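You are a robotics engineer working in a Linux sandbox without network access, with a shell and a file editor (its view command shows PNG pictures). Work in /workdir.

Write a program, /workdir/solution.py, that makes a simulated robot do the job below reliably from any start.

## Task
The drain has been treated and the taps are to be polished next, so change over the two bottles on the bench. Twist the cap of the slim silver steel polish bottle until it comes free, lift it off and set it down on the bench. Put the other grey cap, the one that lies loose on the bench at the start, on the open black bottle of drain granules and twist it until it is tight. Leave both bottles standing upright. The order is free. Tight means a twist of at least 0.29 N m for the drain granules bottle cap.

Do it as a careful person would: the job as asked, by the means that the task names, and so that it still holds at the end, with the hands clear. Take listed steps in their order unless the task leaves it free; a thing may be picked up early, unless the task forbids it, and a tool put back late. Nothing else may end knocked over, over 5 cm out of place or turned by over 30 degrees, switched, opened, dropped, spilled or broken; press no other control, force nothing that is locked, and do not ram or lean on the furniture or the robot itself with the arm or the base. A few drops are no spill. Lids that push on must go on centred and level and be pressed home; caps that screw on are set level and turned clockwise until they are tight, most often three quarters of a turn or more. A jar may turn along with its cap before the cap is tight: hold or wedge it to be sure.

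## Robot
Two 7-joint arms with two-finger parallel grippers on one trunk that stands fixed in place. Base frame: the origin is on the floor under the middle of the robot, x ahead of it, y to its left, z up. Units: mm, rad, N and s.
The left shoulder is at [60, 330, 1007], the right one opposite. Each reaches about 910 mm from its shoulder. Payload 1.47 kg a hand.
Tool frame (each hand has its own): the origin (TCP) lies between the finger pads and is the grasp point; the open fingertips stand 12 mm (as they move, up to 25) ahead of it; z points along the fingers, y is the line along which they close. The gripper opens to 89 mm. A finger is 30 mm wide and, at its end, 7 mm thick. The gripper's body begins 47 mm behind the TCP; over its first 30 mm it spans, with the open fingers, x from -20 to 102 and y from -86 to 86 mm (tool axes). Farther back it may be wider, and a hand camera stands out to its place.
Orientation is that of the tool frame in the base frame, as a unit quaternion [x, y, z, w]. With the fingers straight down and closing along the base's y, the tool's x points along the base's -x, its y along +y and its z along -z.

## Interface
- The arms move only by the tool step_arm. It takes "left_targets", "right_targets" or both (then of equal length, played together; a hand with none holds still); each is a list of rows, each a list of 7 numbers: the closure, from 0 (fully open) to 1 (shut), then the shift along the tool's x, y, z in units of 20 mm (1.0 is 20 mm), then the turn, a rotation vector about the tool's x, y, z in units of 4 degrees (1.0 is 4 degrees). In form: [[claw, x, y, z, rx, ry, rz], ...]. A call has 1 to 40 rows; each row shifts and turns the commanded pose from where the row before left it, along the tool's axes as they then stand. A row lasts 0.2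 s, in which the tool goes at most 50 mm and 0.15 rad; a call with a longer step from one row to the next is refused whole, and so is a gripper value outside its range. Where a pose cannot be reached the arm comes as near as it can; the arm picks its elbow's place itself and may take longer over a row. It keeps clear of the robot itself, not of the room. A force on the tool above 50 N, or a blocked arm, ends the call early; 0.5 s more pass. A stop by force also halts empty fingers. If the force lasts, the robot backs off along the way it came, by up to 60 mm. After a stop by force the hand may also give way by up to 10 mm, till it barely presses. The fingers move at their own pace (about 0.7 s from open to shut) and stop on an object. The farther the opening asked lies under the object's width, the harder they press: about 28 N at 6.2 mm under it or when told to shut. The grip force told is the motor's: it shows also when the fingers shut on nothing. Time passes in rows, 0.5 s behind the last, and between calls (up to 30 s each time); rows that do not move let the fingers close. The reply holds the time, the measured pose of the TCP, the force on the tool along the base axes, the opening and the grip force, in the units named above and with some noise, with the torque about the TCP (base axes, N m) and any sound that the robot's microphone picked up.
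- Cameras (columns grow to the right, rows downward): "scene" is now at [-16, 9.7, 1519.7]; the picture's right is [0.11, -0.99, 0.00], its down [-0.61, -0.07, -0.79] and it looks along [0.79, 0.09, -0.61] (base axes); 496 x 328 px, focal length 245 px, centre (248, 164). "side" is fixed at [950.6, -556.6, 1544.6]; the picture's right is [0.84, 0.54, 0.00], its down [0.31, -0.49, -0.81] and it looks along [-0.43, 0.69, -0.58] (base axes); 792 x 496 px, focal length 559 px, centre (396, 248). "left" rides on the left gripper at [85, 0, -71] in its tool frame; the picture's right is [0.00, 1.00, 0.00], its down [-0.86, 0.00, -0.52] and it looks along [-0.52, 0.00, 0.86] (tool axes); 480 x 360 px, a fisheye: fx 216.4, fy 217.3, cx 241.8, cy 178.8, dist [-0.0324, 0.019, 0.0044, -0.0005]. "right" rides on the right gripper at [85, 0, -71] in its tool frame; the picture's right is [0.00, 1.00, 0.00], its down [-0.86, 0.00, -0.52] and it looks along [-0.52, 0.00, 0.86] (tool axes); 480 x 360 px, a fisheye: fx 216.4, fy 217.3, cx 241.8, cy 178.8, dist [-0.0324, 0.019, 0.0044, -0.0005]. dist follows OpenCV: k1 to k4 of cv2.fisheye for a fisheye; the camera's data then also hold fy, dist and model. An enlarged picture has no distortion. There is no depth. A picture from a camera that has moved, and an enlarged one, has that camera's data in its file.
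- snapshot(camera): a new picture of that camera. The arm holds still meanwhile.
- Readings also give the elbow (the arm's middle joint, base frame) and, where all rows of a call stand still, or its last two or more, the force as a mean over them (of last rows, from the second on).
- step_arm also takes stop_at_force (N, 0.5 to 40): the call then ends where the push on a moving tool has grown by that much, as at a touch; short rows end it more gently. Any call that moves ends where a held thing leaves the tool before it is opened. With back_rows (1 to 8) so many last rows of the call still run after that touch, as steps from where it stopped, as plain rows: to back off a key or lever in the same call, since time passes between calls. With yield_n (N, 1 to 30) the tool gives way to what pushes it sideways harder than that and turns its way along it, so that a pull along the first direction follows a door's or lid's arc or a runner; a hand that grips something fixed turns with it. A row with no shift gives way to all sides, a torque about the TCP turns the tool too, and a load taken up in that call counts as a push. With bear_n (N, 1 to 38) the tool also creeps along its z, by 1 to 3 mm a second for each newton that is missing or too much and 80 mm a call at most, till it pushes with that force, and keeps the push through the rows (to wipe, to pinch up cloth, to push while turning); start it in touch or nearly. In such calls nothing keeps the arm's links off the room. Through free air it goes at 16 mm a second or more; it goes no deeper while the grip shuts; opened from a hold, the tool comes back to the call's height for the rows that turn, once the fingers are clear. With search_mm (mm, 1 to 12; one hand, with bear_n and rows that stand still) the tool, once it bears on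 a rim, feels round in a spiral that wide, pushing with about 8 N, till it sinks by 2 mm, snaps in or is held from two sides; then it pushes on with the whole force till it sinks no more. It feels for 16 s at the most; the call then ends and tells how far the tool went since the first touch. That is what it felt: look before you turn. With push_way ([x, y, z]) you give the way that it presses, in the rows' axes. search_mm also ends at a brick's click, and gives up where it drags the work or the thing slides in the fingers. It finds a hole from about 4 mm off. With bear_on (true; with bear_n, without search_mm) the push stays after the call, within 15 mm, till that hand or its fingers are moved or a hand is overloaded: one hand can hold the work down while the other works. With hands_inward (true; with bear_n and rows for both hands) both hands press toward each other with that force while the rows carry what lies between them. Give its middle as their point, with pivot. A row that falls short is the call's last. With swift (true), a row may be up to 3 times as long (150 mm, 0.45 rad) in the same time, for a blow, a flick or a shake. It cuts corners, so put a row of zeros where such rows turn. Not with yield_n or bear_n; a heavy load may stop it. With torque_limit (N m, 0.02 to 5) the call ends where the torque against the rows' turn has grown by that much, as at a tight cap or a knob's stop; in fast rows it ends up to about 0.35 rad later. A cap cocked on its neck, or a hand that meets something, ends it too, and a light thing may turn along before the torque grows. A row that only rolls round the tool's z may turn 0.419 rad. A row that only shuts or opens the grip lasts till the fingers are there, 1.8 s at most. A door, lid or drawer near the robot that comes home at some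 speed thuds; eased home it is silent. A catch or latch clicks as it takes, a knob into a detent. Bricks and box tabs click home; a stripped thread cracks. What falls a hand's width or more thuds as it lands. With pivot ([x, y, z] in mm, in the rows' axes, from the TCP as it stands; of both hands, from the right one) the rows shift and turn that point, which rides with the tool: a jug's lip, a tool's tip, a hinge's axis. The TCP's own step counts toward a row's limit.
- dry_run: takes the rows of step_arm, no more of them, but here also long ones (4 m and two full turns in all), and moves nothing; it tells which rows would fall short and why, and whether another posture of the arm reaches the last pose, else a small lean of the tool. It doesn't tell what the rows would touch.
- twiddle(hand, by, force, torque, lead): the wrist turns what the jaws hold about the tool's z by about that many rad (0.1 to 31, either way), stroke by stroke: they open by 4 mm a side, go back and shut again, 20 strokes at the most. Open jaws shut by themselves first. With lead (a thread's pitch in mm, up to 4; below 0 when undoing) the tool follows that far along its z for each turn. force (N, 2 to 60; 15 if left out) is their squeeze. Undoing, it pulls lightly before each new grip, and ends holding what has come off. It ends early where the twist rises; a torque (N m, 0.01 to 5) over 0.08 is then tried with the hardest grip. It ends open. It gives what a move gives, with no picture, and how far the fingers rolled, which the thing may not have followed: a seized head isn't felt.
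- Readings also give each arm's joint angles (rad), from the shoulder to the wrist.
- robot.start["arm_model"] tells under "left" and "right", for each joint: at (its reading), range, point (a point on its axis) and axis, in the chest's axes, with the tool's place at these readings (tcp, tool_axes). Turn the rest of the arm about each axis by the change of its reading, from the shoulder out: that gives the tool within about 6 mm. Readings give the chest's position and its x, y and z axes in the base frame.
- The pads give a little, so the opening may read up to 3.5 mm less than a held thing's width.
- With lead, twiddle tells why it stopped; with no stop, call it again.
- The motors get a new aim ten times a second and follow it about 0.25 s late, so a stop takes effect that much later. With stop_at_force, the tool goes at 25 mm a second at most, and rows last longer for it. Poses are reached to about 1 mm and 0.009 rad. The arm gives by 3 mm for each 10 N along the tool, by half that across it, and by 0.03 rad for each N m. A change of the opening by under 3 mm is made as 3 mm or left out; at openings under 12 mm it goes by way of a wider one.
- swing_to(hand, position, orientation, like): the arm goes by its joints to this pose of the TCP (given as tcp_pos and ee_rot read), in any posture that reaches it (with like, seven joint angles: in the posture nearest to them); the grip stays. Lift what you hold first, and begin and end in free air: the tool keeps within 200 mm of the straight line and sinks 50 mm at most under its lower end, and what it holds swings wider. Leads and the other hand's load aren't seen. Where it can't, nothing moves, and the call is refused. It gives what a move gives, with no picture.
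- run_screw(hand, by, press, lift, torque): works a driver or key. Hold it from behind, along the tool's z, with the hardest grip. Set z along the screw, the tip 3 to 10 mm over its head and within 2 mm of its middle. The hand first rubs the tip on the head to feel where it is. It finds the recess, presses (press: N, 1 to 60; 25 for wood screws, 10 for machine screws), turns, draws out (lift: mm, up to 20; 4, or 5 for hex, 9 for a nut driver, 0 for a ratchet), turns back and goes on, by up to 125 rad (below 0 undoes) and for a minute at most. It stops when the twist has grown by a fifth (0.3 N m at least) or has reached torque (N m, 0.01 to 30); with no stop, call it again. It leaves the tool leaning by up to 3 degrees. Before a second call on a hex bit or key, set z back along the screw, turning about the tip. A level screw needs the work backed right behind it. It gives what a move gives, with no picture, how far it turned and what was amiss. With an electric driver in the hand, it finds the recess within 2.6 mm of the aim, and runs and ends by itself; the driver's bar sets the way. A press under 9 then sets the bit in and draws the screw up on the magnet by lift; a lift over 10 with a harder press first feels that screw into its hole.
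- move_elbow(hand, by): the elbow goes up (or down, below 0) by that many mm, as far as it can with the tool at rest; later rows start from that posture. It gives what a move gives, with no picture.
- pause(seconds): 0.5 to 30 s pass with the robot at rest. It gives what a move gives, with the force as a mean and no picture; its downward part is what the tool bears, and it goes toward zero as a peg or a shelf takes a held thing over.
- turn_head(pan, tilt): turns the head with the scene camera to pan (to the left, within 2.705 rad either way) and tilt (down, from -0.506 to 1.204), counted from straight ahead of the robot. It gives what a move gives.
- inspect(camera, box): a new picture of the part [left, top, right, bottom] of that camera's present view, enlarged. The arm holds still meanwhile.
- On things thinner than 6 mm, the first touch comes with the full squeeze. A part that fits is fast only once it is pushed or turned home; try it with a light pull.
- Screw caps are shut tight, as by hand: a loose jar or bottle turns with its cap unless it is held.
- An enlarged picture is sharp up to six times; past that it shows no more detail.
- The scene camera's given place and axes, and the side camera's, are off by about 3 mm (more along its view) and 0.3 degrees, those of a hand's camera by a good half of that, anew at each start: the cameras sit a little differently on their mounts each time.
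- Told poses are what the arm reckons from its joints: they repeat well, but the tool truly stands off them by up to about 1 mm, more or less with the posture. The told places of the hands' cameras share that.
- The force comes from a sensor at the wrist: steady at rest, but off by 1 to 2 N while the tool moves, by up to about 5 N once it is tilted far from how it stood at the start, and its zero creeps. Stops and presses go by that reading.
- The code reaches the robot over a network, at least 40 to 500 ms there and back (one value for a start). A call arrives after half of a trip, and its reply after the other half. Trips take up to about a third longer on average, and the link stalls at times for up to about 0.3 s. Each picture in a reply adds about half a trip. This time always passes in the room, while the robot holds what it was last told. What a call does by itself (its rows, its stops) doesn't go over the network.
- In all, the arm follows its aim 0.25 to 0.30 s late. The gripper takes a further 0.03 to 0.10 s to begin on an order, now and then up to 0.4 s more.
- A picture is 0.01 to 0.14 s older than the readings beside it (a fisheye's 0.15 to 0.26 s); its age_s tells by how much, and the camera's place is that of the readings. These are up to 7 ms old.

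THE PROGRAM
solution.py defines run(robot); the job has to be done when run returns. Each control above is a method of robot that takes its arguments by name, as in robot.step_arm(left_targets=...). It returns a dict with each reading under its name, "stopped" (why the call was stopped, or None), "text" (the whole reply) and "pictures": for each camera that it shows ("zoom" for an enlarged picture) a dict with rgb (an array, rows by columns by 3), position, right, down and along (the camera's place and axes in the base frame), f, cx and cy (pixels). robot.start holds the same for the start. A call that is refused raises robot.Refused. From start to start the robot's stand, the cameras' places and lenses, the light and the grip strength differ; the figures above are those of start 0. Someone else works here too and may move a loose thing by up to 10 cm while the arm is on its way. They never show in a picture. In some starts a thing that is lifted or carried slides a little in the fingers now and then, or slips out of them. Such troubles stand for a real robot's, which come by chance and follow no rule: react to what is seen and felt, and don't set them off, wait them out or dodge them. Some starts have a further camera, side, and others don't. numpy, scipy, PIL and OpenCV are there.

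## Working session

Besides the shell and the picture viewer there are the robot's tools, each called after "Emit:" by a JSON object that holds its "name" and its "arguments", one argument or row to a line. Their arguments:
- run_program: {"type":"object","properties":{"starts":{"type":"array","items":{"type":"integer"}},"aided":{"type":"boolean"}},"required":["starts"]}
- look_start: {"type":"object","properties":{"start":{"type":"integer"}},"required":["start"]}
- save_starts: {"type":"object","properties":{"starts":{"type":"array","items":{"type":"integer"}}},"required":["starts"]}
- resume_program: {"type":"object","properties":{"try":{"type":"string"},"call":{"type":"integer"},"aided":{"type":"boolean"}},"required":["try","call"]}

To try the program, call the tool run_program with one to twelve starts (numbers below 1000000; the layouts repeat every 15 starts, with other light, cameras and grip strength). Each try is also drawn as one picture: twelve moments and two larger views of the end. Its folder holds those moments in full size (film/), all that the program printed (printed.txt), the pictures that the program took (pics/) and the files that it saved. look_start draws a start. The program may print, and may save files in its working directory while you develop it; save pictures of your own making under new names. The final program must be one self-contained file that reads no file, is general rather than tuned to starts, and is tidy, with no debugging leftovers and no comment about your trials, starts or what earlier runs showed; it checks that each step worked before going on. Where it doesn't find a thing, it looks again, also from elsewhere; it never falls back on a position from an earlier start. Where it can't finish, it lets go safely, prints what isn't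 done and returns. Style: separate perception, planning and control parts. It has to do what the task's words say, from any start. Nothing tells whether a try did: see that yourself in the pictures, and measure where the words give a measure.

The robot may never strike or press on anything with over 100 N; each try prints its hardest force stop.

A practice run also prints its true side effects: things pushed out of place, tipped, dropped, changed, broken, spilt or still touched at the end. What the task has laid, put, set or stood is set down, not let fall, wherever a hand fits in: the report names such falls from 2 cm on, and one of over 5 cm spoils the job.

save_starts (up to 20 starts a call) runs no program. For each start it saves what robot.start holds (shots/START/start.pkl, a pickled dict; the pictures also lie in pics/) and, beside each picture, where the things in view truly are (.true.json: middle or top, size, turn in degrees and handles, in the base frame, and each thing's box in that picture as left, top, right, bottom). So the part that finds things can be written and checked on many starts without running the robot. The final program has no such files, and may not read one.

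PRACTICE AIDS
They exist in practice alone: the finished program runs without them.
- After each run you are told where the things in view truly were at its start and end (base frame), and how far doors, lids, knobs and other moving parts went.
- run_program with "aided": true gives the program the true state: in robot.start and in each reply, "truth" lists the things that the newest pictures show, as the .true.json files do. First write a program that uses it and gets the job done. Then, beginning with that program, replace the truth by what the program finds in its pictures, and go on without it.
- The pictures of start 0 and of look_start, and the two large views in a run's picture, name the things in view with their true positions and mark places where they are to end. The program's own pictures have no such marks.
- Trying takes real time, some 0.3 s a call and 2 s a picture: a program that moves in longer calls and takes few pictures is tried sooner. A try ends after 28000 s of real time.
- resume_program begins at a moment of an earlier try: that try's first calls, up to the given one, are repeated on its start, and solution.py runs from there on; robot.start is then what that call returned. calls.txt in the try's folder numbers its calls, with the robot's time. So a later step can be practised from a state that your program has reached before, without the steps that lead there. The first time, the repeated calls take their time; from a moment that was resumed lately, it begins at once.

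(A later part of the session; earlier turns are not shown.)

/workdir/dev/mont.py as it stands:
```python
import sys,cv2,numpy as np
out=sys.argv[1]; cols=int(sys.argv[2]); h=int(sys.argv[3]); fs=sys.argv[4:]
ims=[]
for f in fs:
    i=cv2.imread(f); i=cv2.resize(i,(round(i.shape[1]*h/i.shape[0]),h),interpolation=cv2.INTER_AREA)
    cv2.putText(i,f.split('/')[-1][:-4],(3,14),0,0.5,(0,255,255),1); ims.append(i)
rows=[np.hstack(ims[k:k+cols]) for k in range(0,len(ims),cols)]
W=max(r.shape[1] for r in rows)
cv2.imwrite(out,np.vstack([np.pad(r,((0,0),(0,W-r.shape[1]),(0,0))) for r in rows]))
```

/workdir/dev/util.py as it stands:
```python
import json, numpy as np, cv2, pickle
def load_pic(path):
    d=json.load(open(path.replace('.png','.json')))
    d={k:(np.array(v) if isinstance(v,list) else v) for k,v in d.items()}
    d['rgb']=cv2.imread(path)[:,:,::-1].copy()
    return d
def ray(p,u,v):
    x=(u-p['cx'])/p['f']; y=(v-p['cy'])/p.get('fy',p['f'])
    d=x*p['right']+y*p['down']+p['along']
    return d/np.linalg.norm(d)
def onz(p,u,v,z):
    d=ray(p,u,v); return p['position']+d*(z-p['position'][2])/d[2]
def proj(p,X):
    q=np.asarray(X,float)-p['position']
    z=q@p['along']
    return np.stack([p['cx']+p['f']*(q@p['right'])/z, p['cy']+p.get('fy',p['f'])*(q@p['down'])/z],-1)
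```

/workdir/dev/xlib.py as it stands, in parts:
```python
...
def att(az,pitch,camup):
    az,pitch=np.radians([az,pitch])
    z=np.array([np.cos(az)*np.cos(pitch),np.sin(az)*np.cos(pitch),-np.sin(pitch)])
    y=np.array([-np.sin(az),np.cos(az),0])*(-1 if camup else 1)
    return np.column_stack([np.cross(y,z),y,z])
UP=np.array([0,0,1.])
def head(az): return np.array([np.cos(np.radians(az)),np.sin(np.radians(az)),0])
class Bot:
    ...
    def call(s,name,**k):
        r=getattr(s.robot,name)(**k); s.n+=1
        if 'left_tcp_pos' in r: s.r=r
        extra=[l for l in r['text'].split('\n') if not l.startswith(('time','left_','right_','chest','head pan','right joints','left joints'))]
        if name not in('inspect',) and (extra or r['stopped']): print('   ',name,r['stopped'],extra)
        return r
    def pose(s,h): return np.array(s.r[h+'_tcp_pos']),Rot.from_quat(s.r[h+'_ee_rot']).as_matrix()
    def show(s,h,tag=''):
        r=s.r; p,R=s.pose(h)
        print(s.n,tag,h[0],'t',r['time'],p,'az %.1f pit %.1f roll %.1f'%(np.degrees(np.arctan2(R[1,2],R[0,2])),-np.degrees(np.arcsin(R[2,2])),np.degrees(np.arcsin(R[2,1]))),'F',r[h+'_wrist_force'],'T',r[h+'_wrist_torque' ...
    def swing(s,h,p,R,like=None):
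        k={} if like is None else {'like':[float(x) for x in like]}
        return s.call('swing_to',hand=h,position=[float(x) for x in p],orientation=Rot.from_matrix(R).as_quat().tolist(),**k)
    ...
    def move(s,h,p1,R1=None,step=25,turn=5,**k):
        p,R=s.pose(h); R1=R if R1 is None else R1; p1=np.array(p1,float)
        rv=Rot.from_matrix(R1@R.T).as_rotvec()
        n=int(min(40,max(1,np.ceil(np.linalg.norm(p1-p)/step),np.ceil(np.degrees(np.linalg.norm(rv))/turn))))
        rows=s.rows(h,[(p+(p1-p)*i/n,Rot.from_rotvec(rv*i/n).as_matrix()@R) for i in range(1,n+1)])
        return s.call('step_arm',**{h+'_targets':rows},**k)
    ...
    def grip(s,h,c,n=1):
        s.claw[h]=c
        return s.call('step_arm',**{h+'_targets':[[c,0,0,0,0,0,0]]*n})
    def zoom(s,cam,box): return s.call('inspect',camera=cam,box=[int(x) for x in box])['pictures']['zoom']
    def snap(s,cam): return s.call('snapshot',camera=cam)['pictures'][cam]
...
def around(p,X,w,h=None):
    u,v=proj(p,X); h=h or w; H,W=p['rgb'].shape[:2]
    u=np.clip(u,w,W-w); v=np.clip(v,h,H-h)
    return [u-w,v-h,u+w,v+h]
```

View /workdir/pics/m.png

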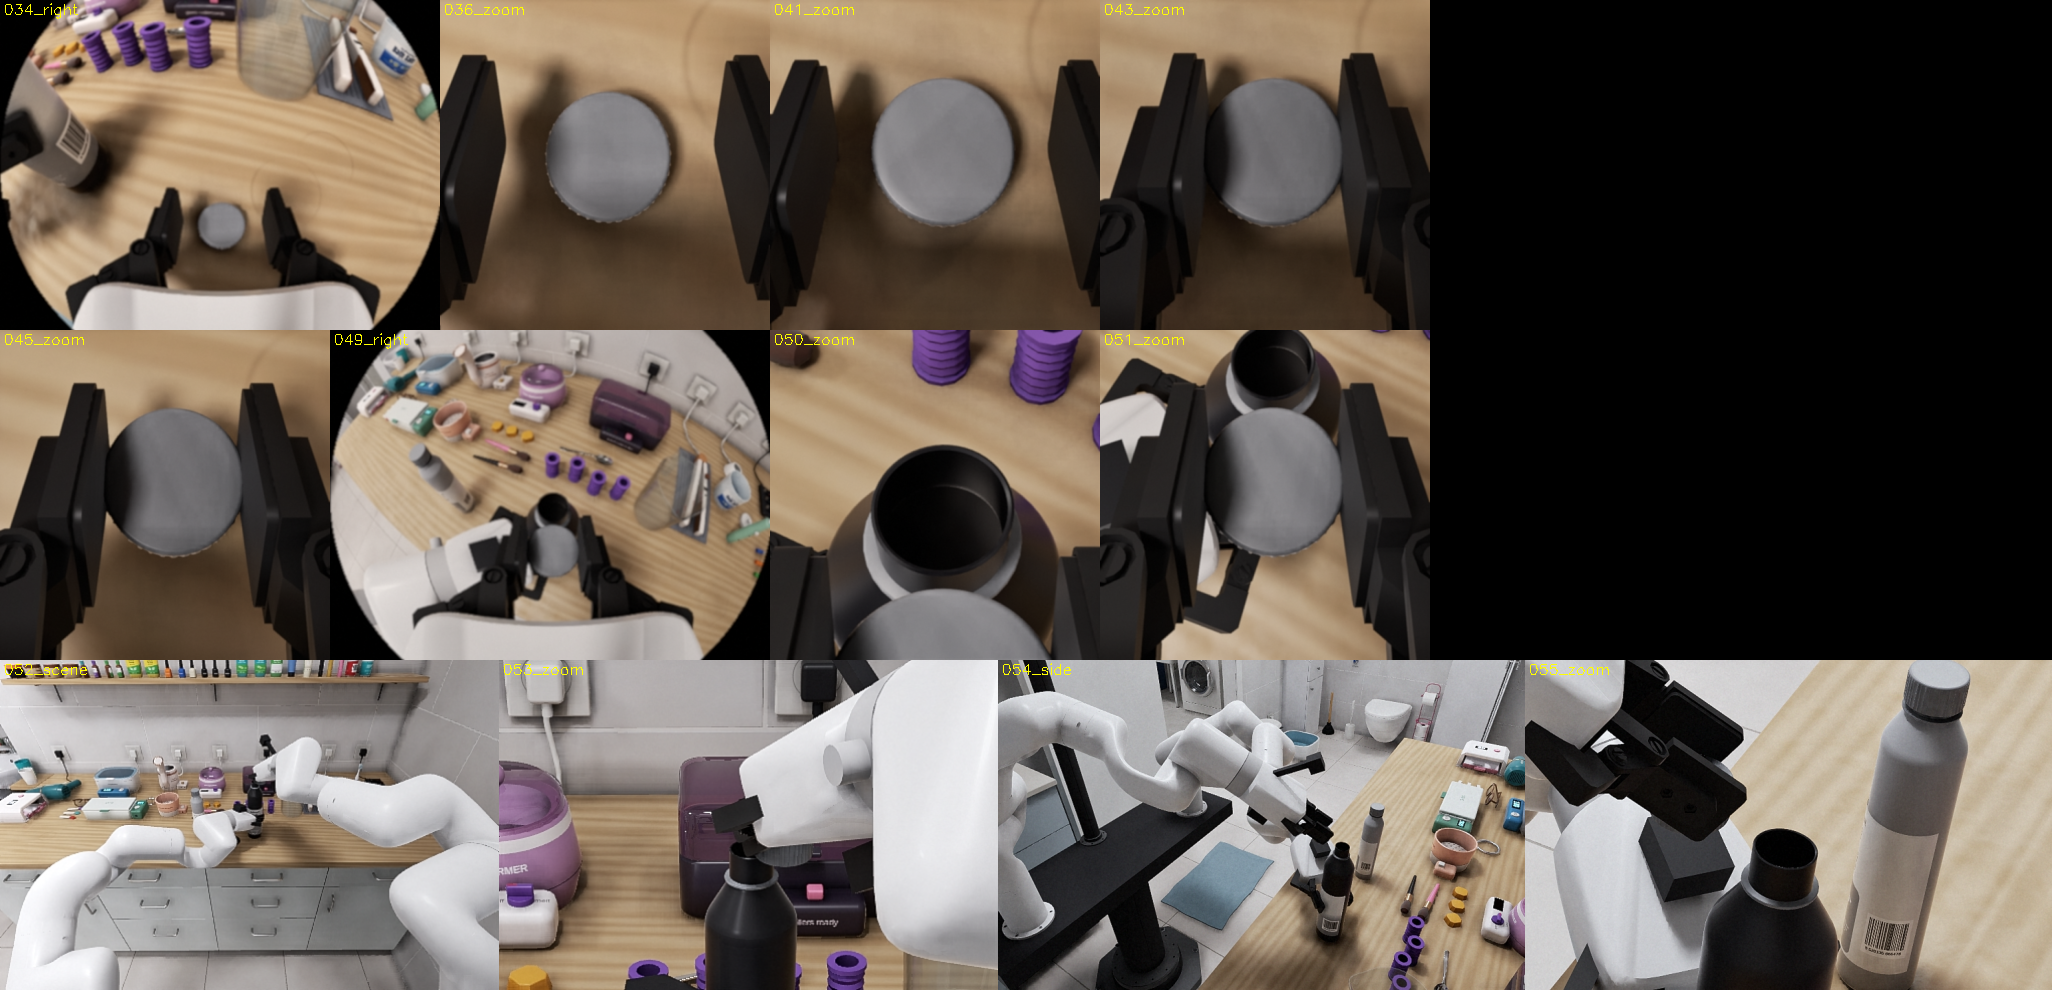

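```bash
cd /workdir; cat > dev/t2.py <<'EOF'
import sys; sys.path.insert(0,'dev')
from util import *
from scipy.optimize import minimize
def tensor(p,s=1.2):
    im=np.sqrt(p['rgb'].astype(np.float32)+4)
    im=cv2.GaussianBlur(im,(0,0),s)
    gx=cv2.Sobel(im,cv2.CV_32F,1,0)/8; gy=cv2.Sobel(im,cv2.CV_32F,0,1)/8
    return np.dstack([(gx*gx).sum(2),(gx*gy).sum(2),(gy*gy).sum(2)])
def circ(c,r,a): return np.array(c)+r*np.stack([np.cos(a),np.sin(a),0*a],1)
def score(p,J,c,r,a):
    uv=proj(p,circ(c,r,a)); t=proj(p,circ(c,r,a+1e-3))-uv; t/=np.linalg.norm(t,axis=1)[:,None]
    from scipy.ndimage import map_coordinates as mc
    j=np.stack([mc(J[...,k],[uv[:,1]-.5,uv[:,0]-.5],order=1) for k in range(3)],1)
    n=np.stack([-t[:,1],t[:,0]],1)
    return np.mean(np.maximum(j[:,0]*n[:,0]**2+2*j[:,1]*n[:,0]*n[:,1]+j[:,2]*n[:,1]**2,0)**.25)
def fit(f,c,r,a=np.linspace(0,2*np.pi,120,endpoint=False)):
    p=load_pic(f); x=np.array([c[0],c[1],r],float)
    for s in (8,4,2,1.2):
        J=tensor(p,s)
        x=minimize(lambda x:-score(p,J,[x[0],x[1],c[2]],x[2],a),x,method='Nelder-Mead',options=dict(initial_simplex=x+np.vstack([np.zeros(3),np.eye(3)*s/10]))).x
    print(f,x.round(2),p['position'],p['f'])
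    im=p['rgb'][:,:,::-1].copy()
    for u,v in proj(p,circ([x[0],x[1],c[2]],x[2],a)): cv2.circle(im,(int(u),int(v)),1,(0,0,255),-1)
    return im
ims=[fit('runs/003_start0/pics/029_zoom.png',[770,-170,878],17),
fit('runs/004_start0/pics/036_zoom.png',[770,-170,878],17),
fit('runs/004_start0/pics/041_zoom.png',[770,-170,878],17),
fit('runs/004_start0/pics/043_zoom.png',[770,-170,878],17),
fit('runs/004_start0/pics/051_zoom.png',[752,-39,1142],17),
fit('runs/004_start0/pics/050_zoom.png',[790,-21,1108],14.5),
fit('runs/004_start0/pics/050_zoom.png',[790,-21,1088],18),
]
cv2.imwrite('pics/m.png',np.hstack([ims[0],ims[4],ims[5],ims[6]]))
EOF
python3 dev/t2.py
```

```text
runs/003_start0/pics/029_zoom.png [ 767.23 -171.42   16.16] [ 703.4 -185.6 1070.6] 1250.9
runs/004_start0/pics/036_zoom.png [ 768.84 -171.41   16.75] [ 753.8 -174.  1014.9] 737.1
runs/004_start0/pics/041_zoom.png [ 768.76 -171.57   16.51] [ 752.2 -172.5  996.4] 741.2
runs/004_start0/pics/043_zoom.png [ 769.04 -168.06   18.19] [ 752.3 -172.7  996.4] 741.2
runs/004_start0/pics/051_zoom.png [751.3  -40.    15.73] [ 737.2  -46.3 1260.7] 741.2
runs/004_start0/pics/050_zoom.png [786.6  -24.06  14.27] [ 737.2  -46.3 1260.7] 1254.9
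runs/004_start0/pics/050_zoom.png [793.07 -21.15  16.14] [ 737.2  -46.3 1260.7] 1254.9
```

View /workdir/pics/m.png

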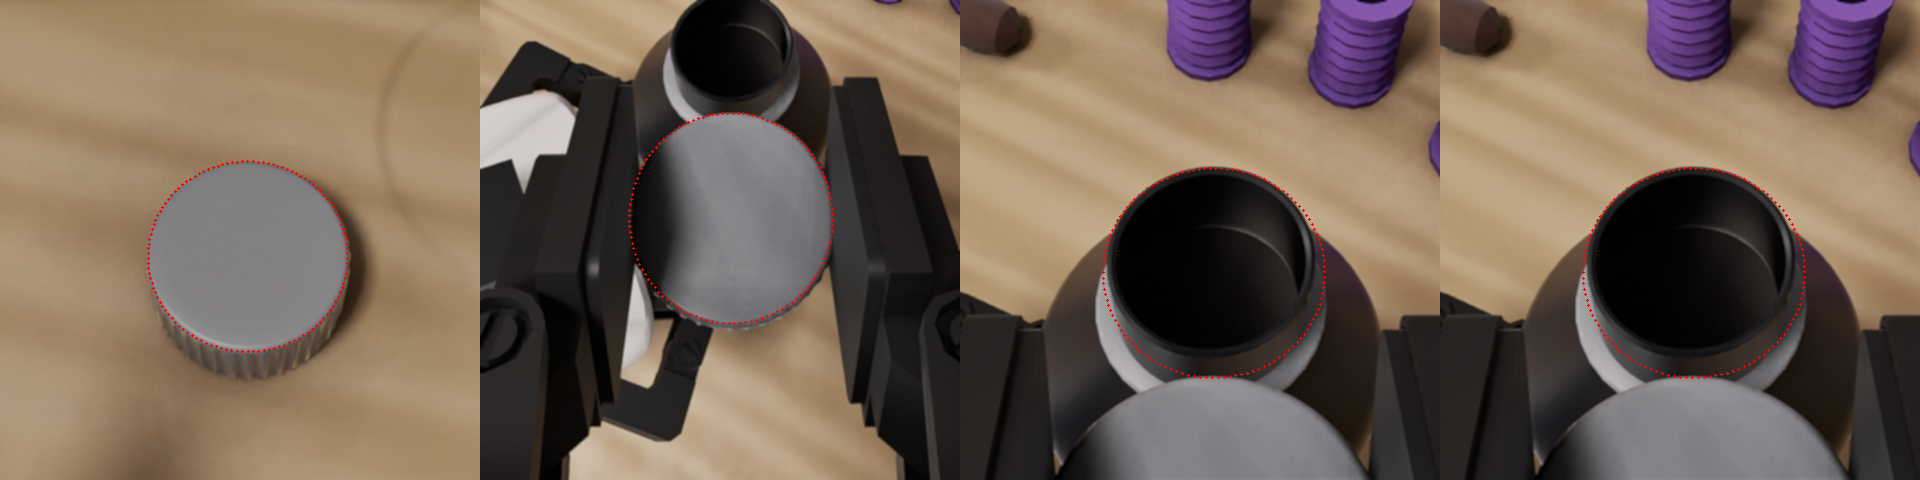

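```bash
cd /workdir; cat > dev/e3.py <<'EOF'
def run(robot):
    b=Bot(robot); b.n=46
    B=np.array([790,-21,860.]); S=np.array([790,200,860.])
    for t in robot.start.get('truth',[]):
        if 'bottle' in t['name']: print(t)
    for az,back,up in ((25,70,290),(25,110,250),(0,60,290),(50,60,290)):
        b.move('right',B+up*UP-back*head(az),att(az,35,True)); b.show('right')
        p=b.snap('right'); z=b.call('inspect',camera='right',box=[int(x) for x in around(p,B+238*UP,40)])
    for t in z.get('truth',[]):
        if 'bottle' in t['name']: print(t)
    b.move('right',[650,-200,1170],att(15,35,True)); b.show('right')
    sd=b.snap('side'); b.zoom('side',around(sd,B+215*UP,66,42)); b.zoom('side',around(sd,S+190*UP,66,42))
    sc=b.snap('scene'); b.zoom('scene',around(sc,B+200*UP,42,28))
EOF
cat dev/xlib.py dev/e3.py > solution.py
```

```text
(no output)
```

Emit:
{"name": "resume_program", "arguments": {
  "try": "004_start0",
  "call": 46,
  "aided": true
}}

```text
start 0: the program ran to its end; ended at 75 s after 18 calls; force stops 0; side effects: drain granules is still touched; drain granules/cap is still touched; picture: runs/005_start0/film.png
truly, at the start (base frame, mm): steel polish bottle middle [790.0, 200.0, 966.0], turned -90.0 degrees; drain granules bottle middle [790.0, -20.0, 984.0], turned -90.0 degrees
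truly, at the end (base frame, mm): steel polish bottle middle [790.0, 200.0, 966.0], turned -90.0 degrees; drain granules bottle middle [790.0, -21.0, 984.0], turned -90.0 degrees; drain granules bottle cap middle [657.0, -199.0, 1151.0], turned -87.0 degrees; heated roller middle [950.0, -49.0, 890.0], turned -90.0 degrees; heated roller middle [962.0, 3.0, 890.0], turned -90.0 degrees; heated roller middle [950.0, 55.0, 890.0], turned -90.0 degrees; heated roller middle [962.0, -101.0, 890.0], turned -90.0 degrees; steel polish bottle cap middle [790.0, 200.0, 1067.0], turned -90.0 degrees; make-up brush middle [913.0, 190.0, 870.0], turned -86.0 degrees; bench third top drawer middle [856.0, -70.0, 722.0], slid to 0.0 (shut 0.0, open 400.0); bench jug middle [975.0, -200.0, 932.0], turned 0.0 degrees; teaspoon middle [1030.0, 0.0, 867.0], turned -86.0 degrees; make-up brush middle [962.0, 190.0, 870.0], turned -95.0 degrees; wax block middle [1020.0, 160.0, 867.0], turned -50.0 degrees; roller heater switch middle [1112.0, -85.0, 900.0], slid to 0.0 (shut 0.0, open 18.0); wax block middle [1020.0, 210.0, 867.0], turned -70.0 degrees
truly, parts that move: bench third top drawer slides from 0 (shut) to 400 (open) mm: 0 at the start, 0 to 0 on the way, 0 at the end; roller heater switch slides from 0 (shut) to 18 (open) mm: 0 at the start, 0 to 0 on the way, 0 at the end; straightener arm turns from 0 (shut) to 9 (open) degrees: 9 at the start, 9 to 9 on the way, 9 at the end; wax warmer dial turns from 0 (shut) to 180 (open) degrees: 0 at the start, 0 to 0 on the way, 0 at the end
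{'name': 'steel polish bottle', 'centre': [790.0, 200.0, 966.0], 'size': [46.0, 46.0, 213.0], 'yaw': -90.0, 'tilt': 0, 'foot_top_z': [860.0, 1073.0]}
{'name': 'drain granules bottle', 'centre': [790.0, -21.0, 984.0], 'size': [60.0, 60.0, 248.0], 'yaw': -90.0, 'tilt': 0, 'foot_top_z': [860.0, 1108.0]}
{'name': 'drain granules bottle cap', 'centre': [751.0, -39.0, 1133.0], 'size': [34.0, 34.0, 18.0], 'yaw': -77.0, 'tilt': 3, 'foot_top_z': [1123.0, 1143.0]}
{'name': 'steel polish bottle cap', 'centre': [790.0, 200.0, 1067.0], 'size': [31.0, 31.0, 18.0], 'yaw': -90.0, 'tilt': 0, 'foot_top_z': [1058.0, 1076.0]}
47  r t 62.1 [ 726.1  -51.  1149.9] az 24.5 pit 35.0 roll 0.4 F [0.6, -0.5, 0.2] T [0.04, 0.11, 0.1] w 33.2 27.5 q [ 0.79  0.29 -0.43  1.64  0.41  0.28 -0.34]
    snapshot None ['taken']
50  r t 64.2 [ 690.3  -67.4 1109.8] az 25.4 pit 34.8 roll -0.1 F [0.3, -0.5, -0.1] T [0.07, 0.06, 0.09] w 33.2 28.1 q [ 0.77  0.18 -0.36  1.89  0.47  0.13 -0.43]
    snapshot None ['taken']
53  r t 67.0 [ 730.4  -20.8 1150.7] az 0.1 pit 35.3 roll -0.4 F [0.4, -0.5, 0.2] T [0.07, 0.09, 0.07] w 33.2 27.9 q [ 1.27  0.58 -1.02  1.46  0.09  0.47  0.5 ]
    snapshot None ['taken']
56  r t 70.7 [ 751.   -66.1 1150.8] az 49.8 pit 35.1 roll 0.3 F [0.3, -0.5, 0.2] T [0.04, 0.09, 0.09] w 33.2 28.7 q [ 0.34  0.41 -0.09  1.36  0.87  0.7  -1.1 ]
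    snapshot None ['taken']
{'name': 'steel polish bottle', 'centre': [790.0, 200.0, 966.0], 'size': [46.0, 46.0, 213.0], 'yaw': -90.0, 'tilt': 0, 'foot_top_z': [860.0, 1073.0]}
{'name': 'drain granules bottle', 'centre': [790.0, -21.0, 984.0], 'size': [60.0, 60.0, 248.0], 'yaw': -90.0, 'tilt': 0, 'foot_top_z': [860.0, 1108.0]}
{'name': 'drain granules bottle cap', 'centre': [756.0, -62.0, 1132.0], 'size': [34.0, 34.0, 18.0], 'yaw': -52.0, 'tilt': 3, 'foot_top_z': [1122.0, 1142.0]}
{'name': 'steel polish bottle cap', 'centre': [790.0, 200.0, 1067.0], 'size': [31.0, 31.0, 18.0], 'yaw': -90.0, 'tilt': 0, 'foot_top_z': [1058.0, 1076.0]}
59  r t 73.7 [ 650.7 -200.7 1169.2] az 15.1 pit 35.2 roll 0.1 F [0.9, -0.4, 0.0] T [0.06, 0.12, 0.09] w 33.2 27.4 q [ 0.37 -0.14 -0.15  2.08  0.09  0.24 -0.12]
    snapshot None ['taken']
    snapshot None ['taken']
```

```bash
cd /workdir; python3 dev/mont.py pics/m.png 4 400 $(ls runs/005_start0/pics/*zoom.png); sed -n '26,40p' runs/004_start0/calls.txt; cat >> dev/xlib.py <<'EOF'
def truth(b,key='cap'):
    for t in b.r.get('truth',[]):
        if key in t['name'] and 'bottle' in t['name']: print('      TRUE',t['name'][:5],t['name'][-3:],t['centre'],'yaw',t['yaw'],'tilt',t['tilt'],t['foot_top_z'],{k:v for k,v in t.items() if k not in('name','centre','size','yaw','tilt','foot_top_z','box')} or '')
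EOF
cat > dev/e4.py <<'EOF'
def run(robot):
    b=Bot(robot); b.claw['right']=0.4
    K=np.array([770,-170,860.]); R=att(12,35,True)
    b.snap('right')
    for fwd,h in ((7.5,887.5),(4,887.5),(0,887.5),(11,887.5),(4,889.5)):
        print('fwd',fwd,h)
        P=K-fwd*head(12); P[2]=h
        b.move('right',P,R); b.show('right'); truth(b,'granules bottle cap')
        b.grip('right',0.7); b.show('right'); truth(b,'granules bottle cap')
        b.grip('right',1); truth(b,'granules bottle cap')
        b.move('right',P+20*UP,R,step=10); b.show('right'); truth(b,'granules bottle cap')
        b.call('pause',seconds=5); truth(b,'granules bottle cap')
        b.move('right',P,R,step=10); truth(b,'granules bottle cap')
        b.grip('right',0.4); truth(b,'granules bottle cap')
        K=np.array([t['centre'] for t in b.r['truth'] if t['name']=='drain granules bottle cap'][0]); K[2]=860
EOF
cat dev/xlib.py dev/e4.py > solution.py
```

```text
26 41.4 s step_arm
27 43.0 s step_arm
28 43.2 s snapshot
29 43.5 s inspect
30 47.2 s step_arm
31 48.4 s pause
32 49.4 s step_arm
33 49.6 s inspect
34 51.0 s step_arm
35 51.3 s inspect
36 52.9 s step_arm
37 53.2 s inspect
38 56.8 s step_arm
39 58.5 s step_arm
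40 58.8 s snapshot
```

Emit:
{"name": "resume_program", "arguments": {
  "try": "004_start0",
  "call": 33,
  "aided": true
}}

```text
start 0: the program ran to its end; ended at 118 s after 36 calls; force stops 0; side effects: drain granules is still touched; picture: runs/006_start0/film.png
truly, at the start (base frame, mm): steel polish bottle middle [790.0, 200.0, 966.0], turned -90.0 degrees; drain granules bottle middle [790.0, -20.0, 984.0], turned -90.0 degrees
truly, at the end (base frame, mm): steel polish bottle middle [790.0, 200.0, 966.0], turned -90.0 degrees; drain granules bottle middle [790.0, -21.0, 984.0], turned -90.0 degrees; drain granules bottle cap middle [762.0, -167.0, 869.0], turned -97.0 degrees; heated roller middle [950.0, -49.0, 890.0], turned -90.0 degrees; heated roller middle [962.0, 3.0, 890.0], turned -90.0 degrees; heated roller middle [950.0, 55.0, 890.0], turned -90.0 degrees; heated roller middle [962.0, -101.0, 890.0], turned -90.0 degrees; bench jug middle [975.0, -200.0, 932.0], turned 0.0 degrees; bench third top drawer middle [856.0, -70.0, 722.0], slid to 0.0 (shut 0.0, open 400.0); steel polish bottle cap middle [790.0, 200.0, 1067.0], turned -90.0 degrees; make-up brush middle [913.0, 190.0, 870.0], turned -86.0 degrees; teaspoon middle [1030.0, 0.0, 867.0], turned -86.0 degrees; make-up brush middle [962.0, 190.0, 870.0], turned -95.0 degrees; wax block middle [1020.0, 160.0, 867.0], turned -50.0 degrees; straightener arm middle [1063.0, -304.0, 878.0], turned to 9.0 degrees (shut 0.0, open 9.0); roller heater switch middle [1112.0, -85.0, 900.0], slid to 0.0 (shut 0.0, open 18.0)
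truly, parts that move: bench third top drawer slides from 0 (shut) to 400 (open) mm: 0 at the start, 0 to 0 on the way, 0 at the end; roller heater switch slides from 0 (shut) to 18 (open) mm: 0 at the start, 0 to 0 on the way, 0 at the end; straightener arm turns from 0 (shut) to 9 (open) degrees: 9 at the start, 9 to 9 on the way, 9 at the end
762.0, -167.0, 869.0] yaw -97.0 tilt 0 [860.0, 878.0] 
    step_arm stopped in row 1 (right hand): the held thing left the tool; the commanded pose is now the measured one ['stopped in row 1 (right hand): the held thing left the tool; the commanded pose is now the measured one']
      TRUE drain cap [762.0, -167.0, 869.0] yaw -97.0 tilt 0 [860.0, 878.0] 
      TRUE drain cap [762.0, -167.0, 869.0] yaw -97.0 tilt 0 [860.0, 878.0] 
fwd 11 887.5
23  r t 91.5 [ 751.6 -168.8  888. ] az 11.9 pit 35.0 roll 0.2 F [0.4, -0.2, 0.2] T [0.04, 0.08, 0.05] w 53.2 0.1 q [-0.24  0.81  0.81  1.78  0.92 -0.56 -1.22]
      TRUE drain cap [762.0, -167.0, 869.0] yaw -97.0 tilt 0 [860.0, 878.0] 
24  r t 93.2 [ 751.3 -169.5  888. ] az 11.9 pit 35.0 roll 0.2 F [0.5, -0.5, 0.1] T [0.06, 0.07, 0.08] w 33.2 28.0 q [-0.24  0.81  0.81  1.79  0.91 -0.56 -1.22]
      TRUE drain cap [762.0, -167.0, 869.0] yaw -97.0 tilt 0 [860.0, 878.0] 
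      TRUE drain cap [762.0, -167.0, 869.0] yaw -97.0 tilt 0 [860.0, 878.0] 
26  r t 95.4 [ 751.5 -169.6  907.8] az 11.9 pit 35.0 roll 0.2 F [0.6, -0.5, -0.1] T [0.06, 0.08, 0.08] w 33.2 27.1 q [-0.21  0.74  0.77  1.77  1.   -0.52 -1.26]
      TRUE drain cap [762.0, -167.0, 889.0] yaw -97.0 tilt 0 [880.0, 898.0] 
      TRUE drain cap [762.0, -167.0, 889.0] yaw -97.0 tilt 0 [880.0, 898.0] 
      TRUE drain cap [762.0, -167.0, 869.0] yaw -97.0 tilt 0 [860.0, 878.0] 
      TRUE drain cap [762.0, -167.0, 869.0] yaw -96.0 tilt 0 [860.0, 878.0] 
fwd 4 889.5
30  r t 104.7 [ 758.  -168.   889.6] az 11.9 pit 35.0 roll 0.2 F [0.4, -0.5, 0.2] T [0.05, 0.08, 0.07] w 53.2 0.1 q [-0.21  0.81  0.77  1.76  0.93 -0.54 -1.22]
      TRUE drain cap [762.0, -167.0, 869.0] yaw -96.0 tilt 0 [860.0, 878.0] 
31  r t 106.7 [ 758.1 -168.2  889.8] az 11.9 pit 35.0 roll 0.2 F [0.5, -0.4, 0.4] T [0.05, 0.11, 0.08] w 33.2 27.4 q [-0.21  0.81  0.77  1.76  0.93 -0.54 -1.22]
      TRUE drain cap [762.0, -168.0, 869.0] yaw -97.0 tilt 0 [860.0, 878.0] 
      TRUE drain cap [762.0, -168.0, 869.0] yaw -97.0 tilt 0 [860.0, 878.0] 
33  r t 109.2 [ 758.2 -168.1  910.1] az 12.0 pit 35.3 roll -0.4 F [0.6, -0.4, 0.3] T [0.05, 0.12, 0.07] w 33.2 27.4 q [-0.18  0.75  0.74  1.73  1.06 -0.49 -1.3 ]
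      TRUE drain cap [762.0, -167.0, 889.0] yaw -97.0 tilt 1 [880.0, 899.0] 
      TRUE drain cap [762.0, -167.0, 889.0] yaw -97.0 tilt 1 [880.0, 899.0] 
      TRUE drain cap [762.0, -167.0, 869.0] yaw -97.0 tilt 0 [860.0, 878.0] 
      TRUE drain cap [762.0, -167.0, 869.0] yaw -97.0 tilt 0 [860.0, 878.0]
```

View /workdir/pics/m.png

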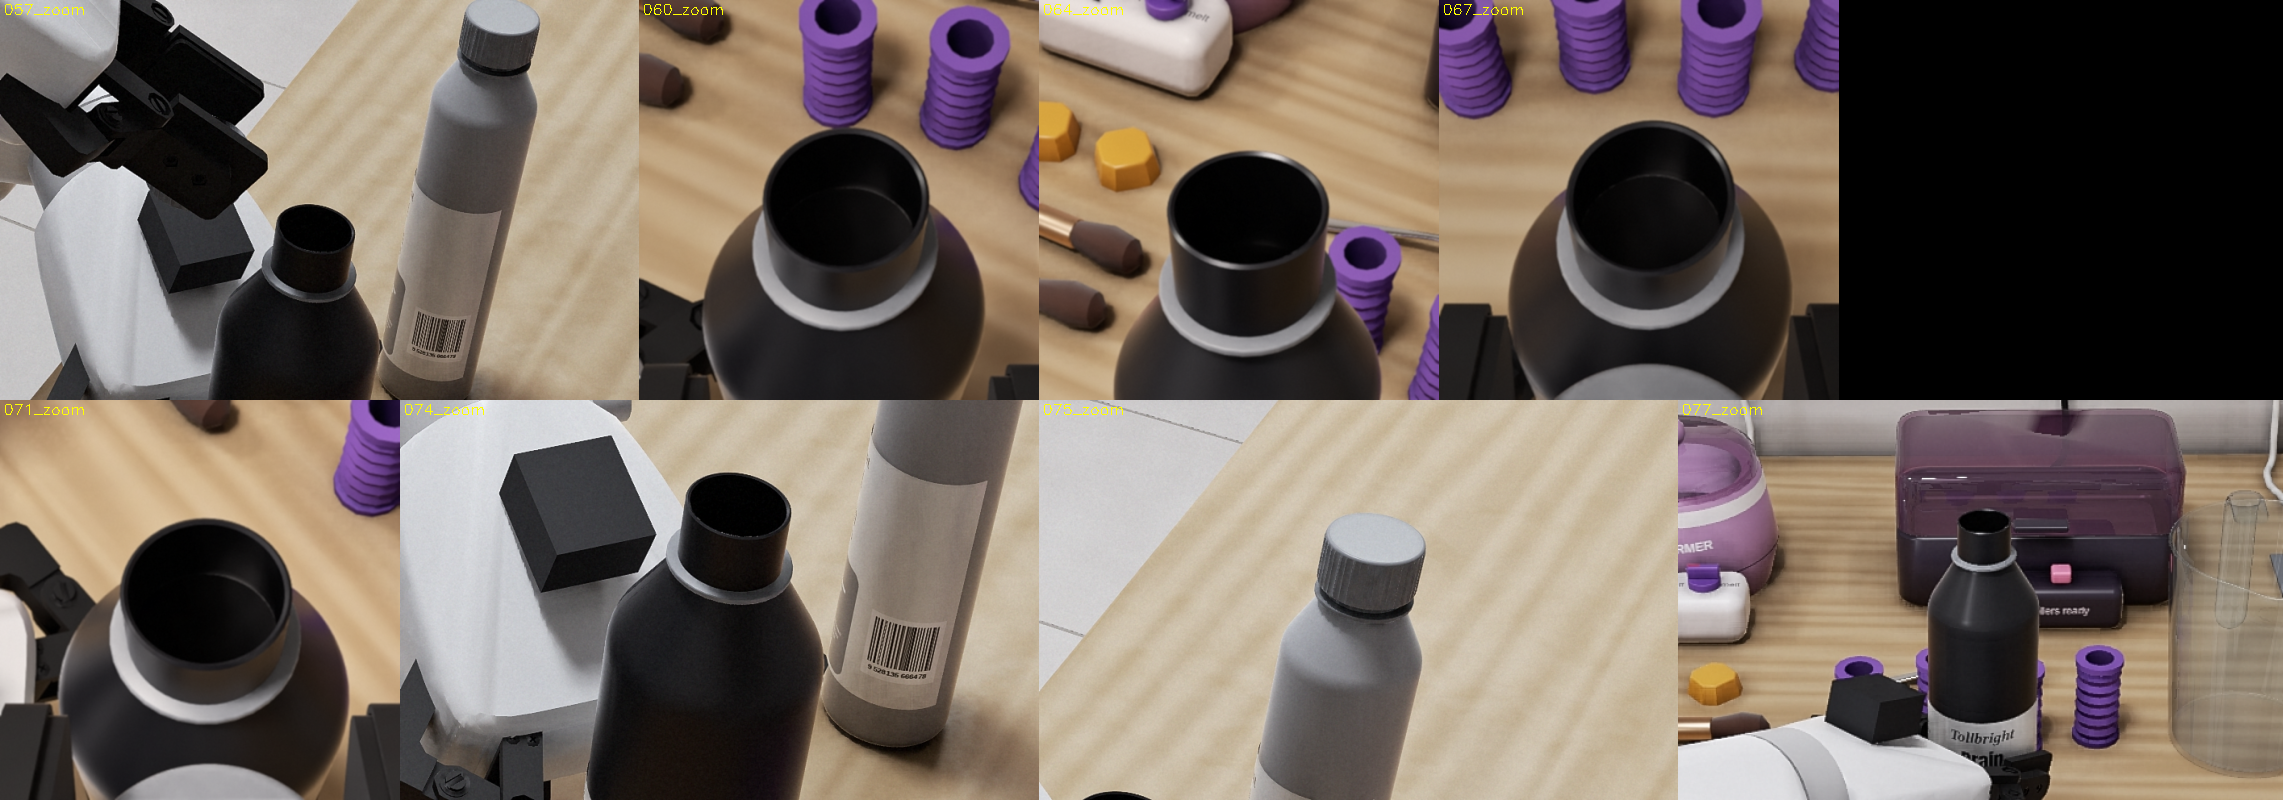

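```bash
cd /workdir; head -36 runs/006_start0/printed.txt | cut -c1-140
```

```text
    snapshot None ['taken']
fwd 7.5 887.5
2  r t 51.4 [ 763.5 -172.   887.7] az 12.2 pit 35.2 roll -0.2 F [0.3, -0.3, 0.1] T [0.04, 0.07, 0.06] w 53.6 0.2 q [-0.23  0.83  0.79  1.73 
      TRUE drain cap [770.0, -170.0, 869.0] yaw -90.0 tilt 0 [860.0, 878.0] 
3  r t 53.3 [ 763.4 -172.2  887.4] az 12.2 pit 35.2 roll -0.2 F [0.4, -0.3, 0.3] T [0.04, 0.09, 0.07] w 33.2 27.2 q [-0.23  0.83  0.79  1.73
      TRUE drain cap [770.0, -171.0, 869.0] yaw -90.0 tilt 0 [860.0, 878.0] 
      TRUE drain cap [770.0, -171.0, 869.0] yaw -90.0 tilt 0 [860.0, 878.0] 
5  r t 55.7 [ 762.4 -171.4  907.5] az 12.2 pit 35.2 roll -0.2 F [0.4, -0.6, -0.1] T [0.07, 0.06, 0.09] w 33.2 27.5 q [-0.19  0.76  0.75  1.7
      TRUE drain cap [769.0, -170.0, 889.0] yaw -90.0 tilt 0 [880.0, 898.0] 
      TRUE drain cap [769.0, -170.0, 889.0] yaw -90.0 tilt 0 [880.0, 898.0] 
      TRUE drain cap [770.0, -170.0, 869.0] yaw -90.0 tilt 1 [860.0, 879.0] 
      TRUE drain cap [770.0, -170.0, 869.0] yaw -90.0 tilt 0 [860.0, 878.0] 
fwd 4 887.5
9  r t 65.1 [ 765.6 -171.4  887.3] az 11.9 pit 34.8 roll 0.2 F [0.5, -0.5, 0.3] T [0.05, 0.1, 0.09] w 53.2 0.0 q [-0.21  0.83  0.77  1.72  0
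      TRUE drain cap [770.0, -170.0, 869.0] yaw -90.0 tilt 0 [860.0, 878.0] 
10  r t 67.0 [ 766.4 -171.   888.2] az 12.0 pit 35.0 roll 0.0 F [0.5, -0.5, 0.2] T [0.05, 0.1, 0.09] w 33.2 25.0 q [-0.2   0.83  0.76  1.71 
      TRUE drain cap [771.0, -170.0, 869.0] yaw -90.0 tilt 0 [860.0, 879.0] 
      TRUE drain cap [771.0, -170.0, 869.0] yaw -90.0 tilt 0 [860.0, 879.0] 
12  r t 69.2 [ 766.1 -171.1  907.2] az 12.0 pit 34.9 roll 0.1 F [0.2, -0.4, 0.1] T [0.05, 0.07, 0.06] w 33.2 25.2 q [-0.17  0.76  0.72  1.71
      TRUE drain cap [770.0, -171.0, 889.0] yaw -90.0 tilt 0 [879.0, 898.0] 
      TRUE drain cap [770.0, -170.0, 889.0] yaw -90.0 tilt 0 [879.0, 898.0] 
      TRUE drain cap [770.0, -170.0, 869.0] yaw -90.0 tilt 0 [860.0, 878.0] 
      TRUE drain cap [770.0, -170.0, 869.0] yaw -90.0 tilt 0 [860.0, 878.0] 
fwd 0 887.5
16  r t 78.5 [ 770.1 -169.8  887.7] az 12.1 pit 35.0 roll 0.1 F [0.5, -0.4, 0.1] T [0.06, 0.08, 0.09] w 53.2 0.1 q [-0.19  0.84  0.76  1.68 
      TRUE drain cap [770.0, -170.0, 869.0] yaw -90.0 tilt 0 [860.0, 878.0] 
17  r t 79.9 [ 770.  -169.7  887.8] az 12.1 pit 35.0 roll 0.1 F [0.5, -0.5, 0.2] T [0.06, 0.09, 0.09] w 32.9 24.3 q [-0.19  0.84  0.76  1.68
      TRUE drain cap [770.0, -170.0, 869.0] yaw -90.0 tilt 0 [860.0, 878.0] 
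      TRUE drain cap [770.0, -170.0, 869.0] yaw -90.0 tilt 0 [860.0, 878.0] 
19  r t 82.2 [ 770.4 -170.3  907.3] az 12.1 pit 35.1 roll 0.1 F [0.5, -0.5, 0.2] T [0.06, 0.1, 0.08] w 31.2 1.2 q [-0.15  0.77  0.71  1.67  
      TRUE drain cap [764.0, -168.0, 871.0] yaw -96.0 tilt 7 [860.0, 883.0] 
      TRUE drain cap [762.0, -167.0, 869.0] yaw -97.0 tilt 0 [860.0, 878.0] 
    step_arm stopped in row 1 (right hand): the held thing left the tool; the commanded pose is now the measured one ['stopped in row 1 (rig
      TRUE drain cap [762.0, -167.0, 869.0] yaw -97.0 tilt 0 [860.0, 878.0] 
      TRUE drain cap [762.0, -167.0, 869.0] yaw -97.0 tilt 0 [860.0, 878.0] 
fwd 11 887.5
```

```bash
cd /workdir; cat > dev/e5.py <<'EOF'
def cap(b): return [t for t in b.r['truth'] if t['name']=='drain granules bottle cap'][0]
def run(robot):
    b=Bot(robot)
    X=[t for t in robot.start['truth'] if t['name']=='drain granules bottle'][0]['centre'][0]
    K=np.array([X-20,-170,860.]); R=att(12,35,True)
    b.swing('right',[X-190,-300,1100],att(5,35,True),[0.26,-0.3,-0.24,2.44,0.14,0.04,-0.23])
    b.claw['right']=0.4
    b.move('right',K+100*UP-60*head(12),R); b.r=robot.inspect(camera='right',box=[140,80,340,280])|{k:v for k,v in b.r.items() if k!='truth'}
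    for fwd in (8,0,8,0,12,4,12,4,0,15):
        c=cap(b); K=np.array(c['centre']); K[2]=860
        if c['tilt']>5: print('tilted',c); break
        P=K-fwd*head(12); P[2]=887
        b.move('right',P+30*UP,R); b.move('right',P,R,step=10)
        b.grip('right',1); out=[(b.r['right_opening'],b.r['right_gripper_force'])]
        def rel():
            c=cap(b); p,_=b.pose('right'); d=np.array(c['centre'])-p
            out.append((round(float(d@head(12)),1),round(float(d[2]),1),c['tilt']))
        rel()
        b.move('right',P+20*UP,R,step=10); rel()
        b.move('right',P+60*UP-30*head(12),R,step=10); rel()
        b.call('pause',seconds=3); rel()
        b.move('right',P,R,step=10); rel()
        b.grip('right',0.4)
        print('fwd',fwd,out)
EOF
cat dev/xlib.py dev/e5.py > solution.py
```

```text
(no output)
```

Emit:
{"name": "run_program", "arguments": {
  "starts": [0,1,2],
  "aided": true
}}

```text
start 0: the program crashed; ended at 19 s after 9 calls; force stops 0; side effects: drain granules/cap tipped; picture: runs/007_start0/film.png
truly, at the start (base frame, mm): steel polish bottle middle [790.0, 200.0, 966.0], turned -90.0 degrees; drain granules bottle middle [790.0, -20.0, 984.0], turned -90.0 degrees
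truly, at the end (base frame, mm): 
truly, parts that move: bench third top drawer slides from 0 (shut) to 400 (open) mm: 0 at the start, 0 to 0 on the way, 0 at the end; straightener arm turns from 0 (shut) to 9 (open) degrees: 9 at the start, 9 to 9 on the way, 9 at the end
    step_arm stopped in row 6 (right hand): the held thing left the tool; the commanded pose is now the measured one ['stopped in row 6 (right hand): the held thing left the tool; the commanded pose is now the measured one']
Traceback (most recent call last):
  File "solution.py", line 110, in run
    b.call('pause',seconds=3); rel()
                               ~~~^^
  File "solution.py", line 105, in rel
    c=cap(b); p,_=b.pose('right'); d=np.array(c['centre'])-p
  File "solution.py", line 90, in cap
    def cap(b): return [t for t in b.r['truth'] if t['name']=='drain granules bottle cap'][0]
                       ~~~~~~~~~~~~~~~~~~~~~~~~~~~~~~~~~~~~~~~~~~~~~~~~~~~~~~~~~~~~~~~~~~~^^^
IndexError: list index out of range

start 1: the program ran to its end; ended at 139 s after 83 calls; force stops 0; side effects: none; picture: runs/007_start1/film.png
truly, at the start (base frame, mm): steel polish bottle middle [690.0, 200.0, 966.0], turned -90.0 degrees; drain granules bottle middle [690.0, -20.0, 984.0], turned -90.0 degrees; steel polish bottle cap middle [690.0, 200.0, 1067.0], turned -90.0 degrees
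truly, at the end (base frame, mm): steel polish bottle middle [690.0, 200.0, 966.0], turned -90.0 degrees; drain granules bottle middle [690.0, -20.0, 984.0], turned -90.0 degrees; drain granules bottle cap middle [687.0, -174.0, 869.0], turned -88.0 degrees; bench jug middle [875.0, -200.0, 932.0], turned 0.0 degrees; heated roller middle [862.0, -101.0, 890.0], turned -90.0 degrees; bench third top drawer middle [756.0, -70.0, 722.0], slid to 0.0 (shut 0.0, open 400.0); heated roller middle [850.0, -49.0, 890.0], turned -90.0 degrees; heated roller middle [862.0, 3.0, 890.0], turned -90.0 degrees; heated roller middle [850.0, 55.0, 890.0], turned -90.0 degrees; teaspoon middle [930.0, 0.0, 867.0], turned -86.0 degrees; straightener arm middle [963.0, -304.0, 878.0], turned to 9.0 degrees (shut 0.0, open 9.0); silicone heat mat middle [975.0, -320.0, 861.0], turned -90.0 degrees; hair straightener middle [975.0, -330.0, 878.0], turned -90.0 degrees; roller heater switch middle [1012.0, -85.0, 900.0], slid to 0.0 (shut 0.0, open 18.0); electric toothbrush middle [890.0, -480.0, 935.0], turned -90.0 degrees; make-up brush middle [813.0, 190.0, 870.0], turned -86.0 degrees
truly, parts that move: bench third top drawer slides from 0 (shut) to 400 (open) mm: 0 at the start, 0 to 0 on the way, 0 at the end; straightener arm turns from 0 (shut) to 9 (open) degrees: 9 at the start, 9 to 9 on the way, 9 at the end; roller heater switch slides from 0 (shut) to 18 (open) mm: 0 at the start, 0 to 0 on the way, 0 at the end
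fwd 8 [(33.3, 27.9), (8.0, -18.8, 0), (8.1, -18.3, 0), (7.8, -18.3, 1), (7.7, -18.4, 1), (7.9, -18.9, 0)]
    step_arm stopped in row 6 (right hand): the held thing left the tool; the commanded pose is now the measured one ['stopped in row 6 (right hand): the held thing left the tool; the commanded pose is now the measured one']
fwd 0 [(32.9, 28.2), (0.2, -17.0, 0), (-0.1, -17.2, 1), (29.2, -73.4, 0), (29.2, -73.3, 0), (11.5, -34.2, 0)]
fwd 8 [(33.3, 28.0), (9.0, -17.3, 0), (8.3, -16.9, 0), (8.3, -17.8, 0), (8.9, -17.5, 0), (8.3, -17.1, 0)]
fwd 0 [(32.9, 27.6), (-0.4, -18.1, 0), (-0.2, -18.2, 0), (-0.1, -18.5, 0), (-0.1, -18.6, 0), (0.2, -18.0, 0)]
fwd 12 [(33.3, 28.2), (11.8, -18.8, 0), (10.9, -18.4, 0), (11.3, -18.5, 0), (11.7, -18.8, 0), (11.2, -18.9, 0)]
fwd 4 [(32.9, 28.0), (3.8, -18.0, 0), (3.7, -18.2, 0), (4.3, -17.5, 0), (3.9, -17.7, 0), (4.4, -18.2, 0)]
fwd 12 [(33.3, 28.1), (11.5, -18.3, 0), (11.8, -18.2, 1), (12.0, -17.7, 0), (11.8, -17.9, 0), (12.0, -18.1, 0)]
fwd 4 [(32.9, 28.2), (4.4, -19.1, 0), (4.0, -19.0, 0), (4.4, -18.4, 1), (4.3, -18.3, 1), (4.3, -19.2, 0)]
fwd 0 [(32.9, 27.9), (0.2, -17.4, 0), (0.1, -17.7, 1), (0.4, -17.4, 1), (0.1, -17.3, 1), (-0.1, -17.3, 0)]
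fwd 15 [(33.3, 27.9), (15.0, -17.9, 0), (15.1, -17.8, 1), (15.7, -18.0, 1), (15.7, -17.9, 1), (15.1, -18.0, 1)]

start 2: the program ran to its end; ended at 141 s after 83 calls; force stops 0; side effects: none; picture: runs/007_start2/film.png
truly, at the start (base frame, mm): steel polish bottle middle [740.0, 200.0, 966.0], turned -90.0 degrees; drain granules bottle middle [740.0, -20.0, 984.0], turned -90.0 degrees
truly, at the end (base frame, mm): steel polish bottle middle [740.0, 200.0, 966.0], turned -90.0 degrees; drain granules bottle middle [740.0, -20.0, 984.0], turned -90.0 degrees; drain granules bottle cap middle [717.0, -164.0, 869.0], turned -88.0 degrees; bench third top drawer middle [806.0, -70.0, 722.0], slid to 0.0 (shut 0.0, open 400.0); heated roller middle [912.0, -101.0, 890.0], turned -90.0 degrees; bench jug middle [925.0, -200.0, 932.0], turned 0.0 degrees; heated roller middle [900.0, -49.0, 890.0], turned -90.0 degrees; heated roller middle [912.0, 3.0, 890.0], turned -90.0 degrees; heated roller middle [900.0, 55.0, 890.0], turned -90.0 degrees; teaspoon middle [980.0, 0.0, 867.0], turned -86.0 degrees; straightener arm middle [1013.0, -304.0, 878.0], turned to 9.0 degrees (shut 0.0, open 9.0); silicone heat mat middle [1025.0, -320.0, 861.0], turned -90.0 degrees; roller heater switch middle [1062.0, -85.0, 900.0], slid to 0.0 (shut 0.0, open 18.0); hair straightener middle [1025.0, -330.0, 878.0], turned -90.0 degrees; make-up brush middle [863.0, 190.0, 870.0], turned -86.0 degrees; electric toothbrush middle [940.0, -480.0, 935.0], turned -90.0 degrees
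truly, parts that move: bench third top drawer slides from 0 (shut) to 400 (open) mm: 0 at the start, 0 to 0 on the way, 0 at the end; straightener arm turns from 0 (shut) to 9 (open) degrees: 9 at the start, 9 to 9 on the way, 9 at the end; roller heater switch slides from 0 (shut) to 18 (open) mm: 0 at the start, 0 to 0 on the way, 0 at the end
fwd 8 [(33.2, 27.3), (8.2, -18.6, 0), (8.1, -18.4, 0), (8.0, -18.3, 0), (8.3, -18.9, 0), (7.8, -18.9, 0)]
fwd 0 [(32.8, 27.5), (-0.3, -18.6, 0), (-0.3, -18.5, 0), (0.1, -18.7, 0), (-0.2, -18.8, 0), (0.3, -18.6, 0)]
fwd 8 [(33.2, 27.9), (7.3, -18.3, 0), (7.0, -18.5, 1), (7.5, -18.4, 1), (7.4, -18.3, 1), (7.5, -18.4, 0)]
fwd 0 [(32.8, 27.8), (0.1, -18.4, 0), (-0.3, -18.2, 1), (0.3, -18.1, 1), (0.4, -17.8, 1), (0.3, -18.7, 0)]
fwd 12 [(33.2, 27.5), (11.2, -19.1, 0), (11.1, -19.6, 0), (11.5, -19.4, 0), (11.4, -19.2, 0), (11.6, -19.2, 0)]
fwd 4 [(32.8, 28.3), (4.3, -18.2, 0), (4.4, -17.6, 0), (4.4, -17.9, 0), (3.7, -18.0, 0), (4.6, -18.0, 0)]
fwd 12 [(33.2, 28.5), (11.0, -19.3, 0), (11.4, -19.3, 1), (11.6, -19.0, 0), (11.7, -19.1, 0), (11.2, -19.0, 0)]
fwd 4 [(32.8, 28.3), (3.9, -18.3, 0), (4.3, -17.9, 0), (3.5, -17.6, 0), (4.4, -18.6, 0), (3.5, -18.1, 0)]
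fwd 0 [(32.8, 27.5), (-0.7, -18.1, 0), (-0.3, -17.6, 0), (-0.7, -17.8, 0), (-0.2, -18.2, 0), (0.2, -18.3, 0)]
fwd 15 [(33.2, 27.6), (14.5, -18.4, 0), (14.4, -18.3, 1), (14.5, -19.0, 1), (14.3, -18.5, 1), (15.1, -18.4, 0)]
```

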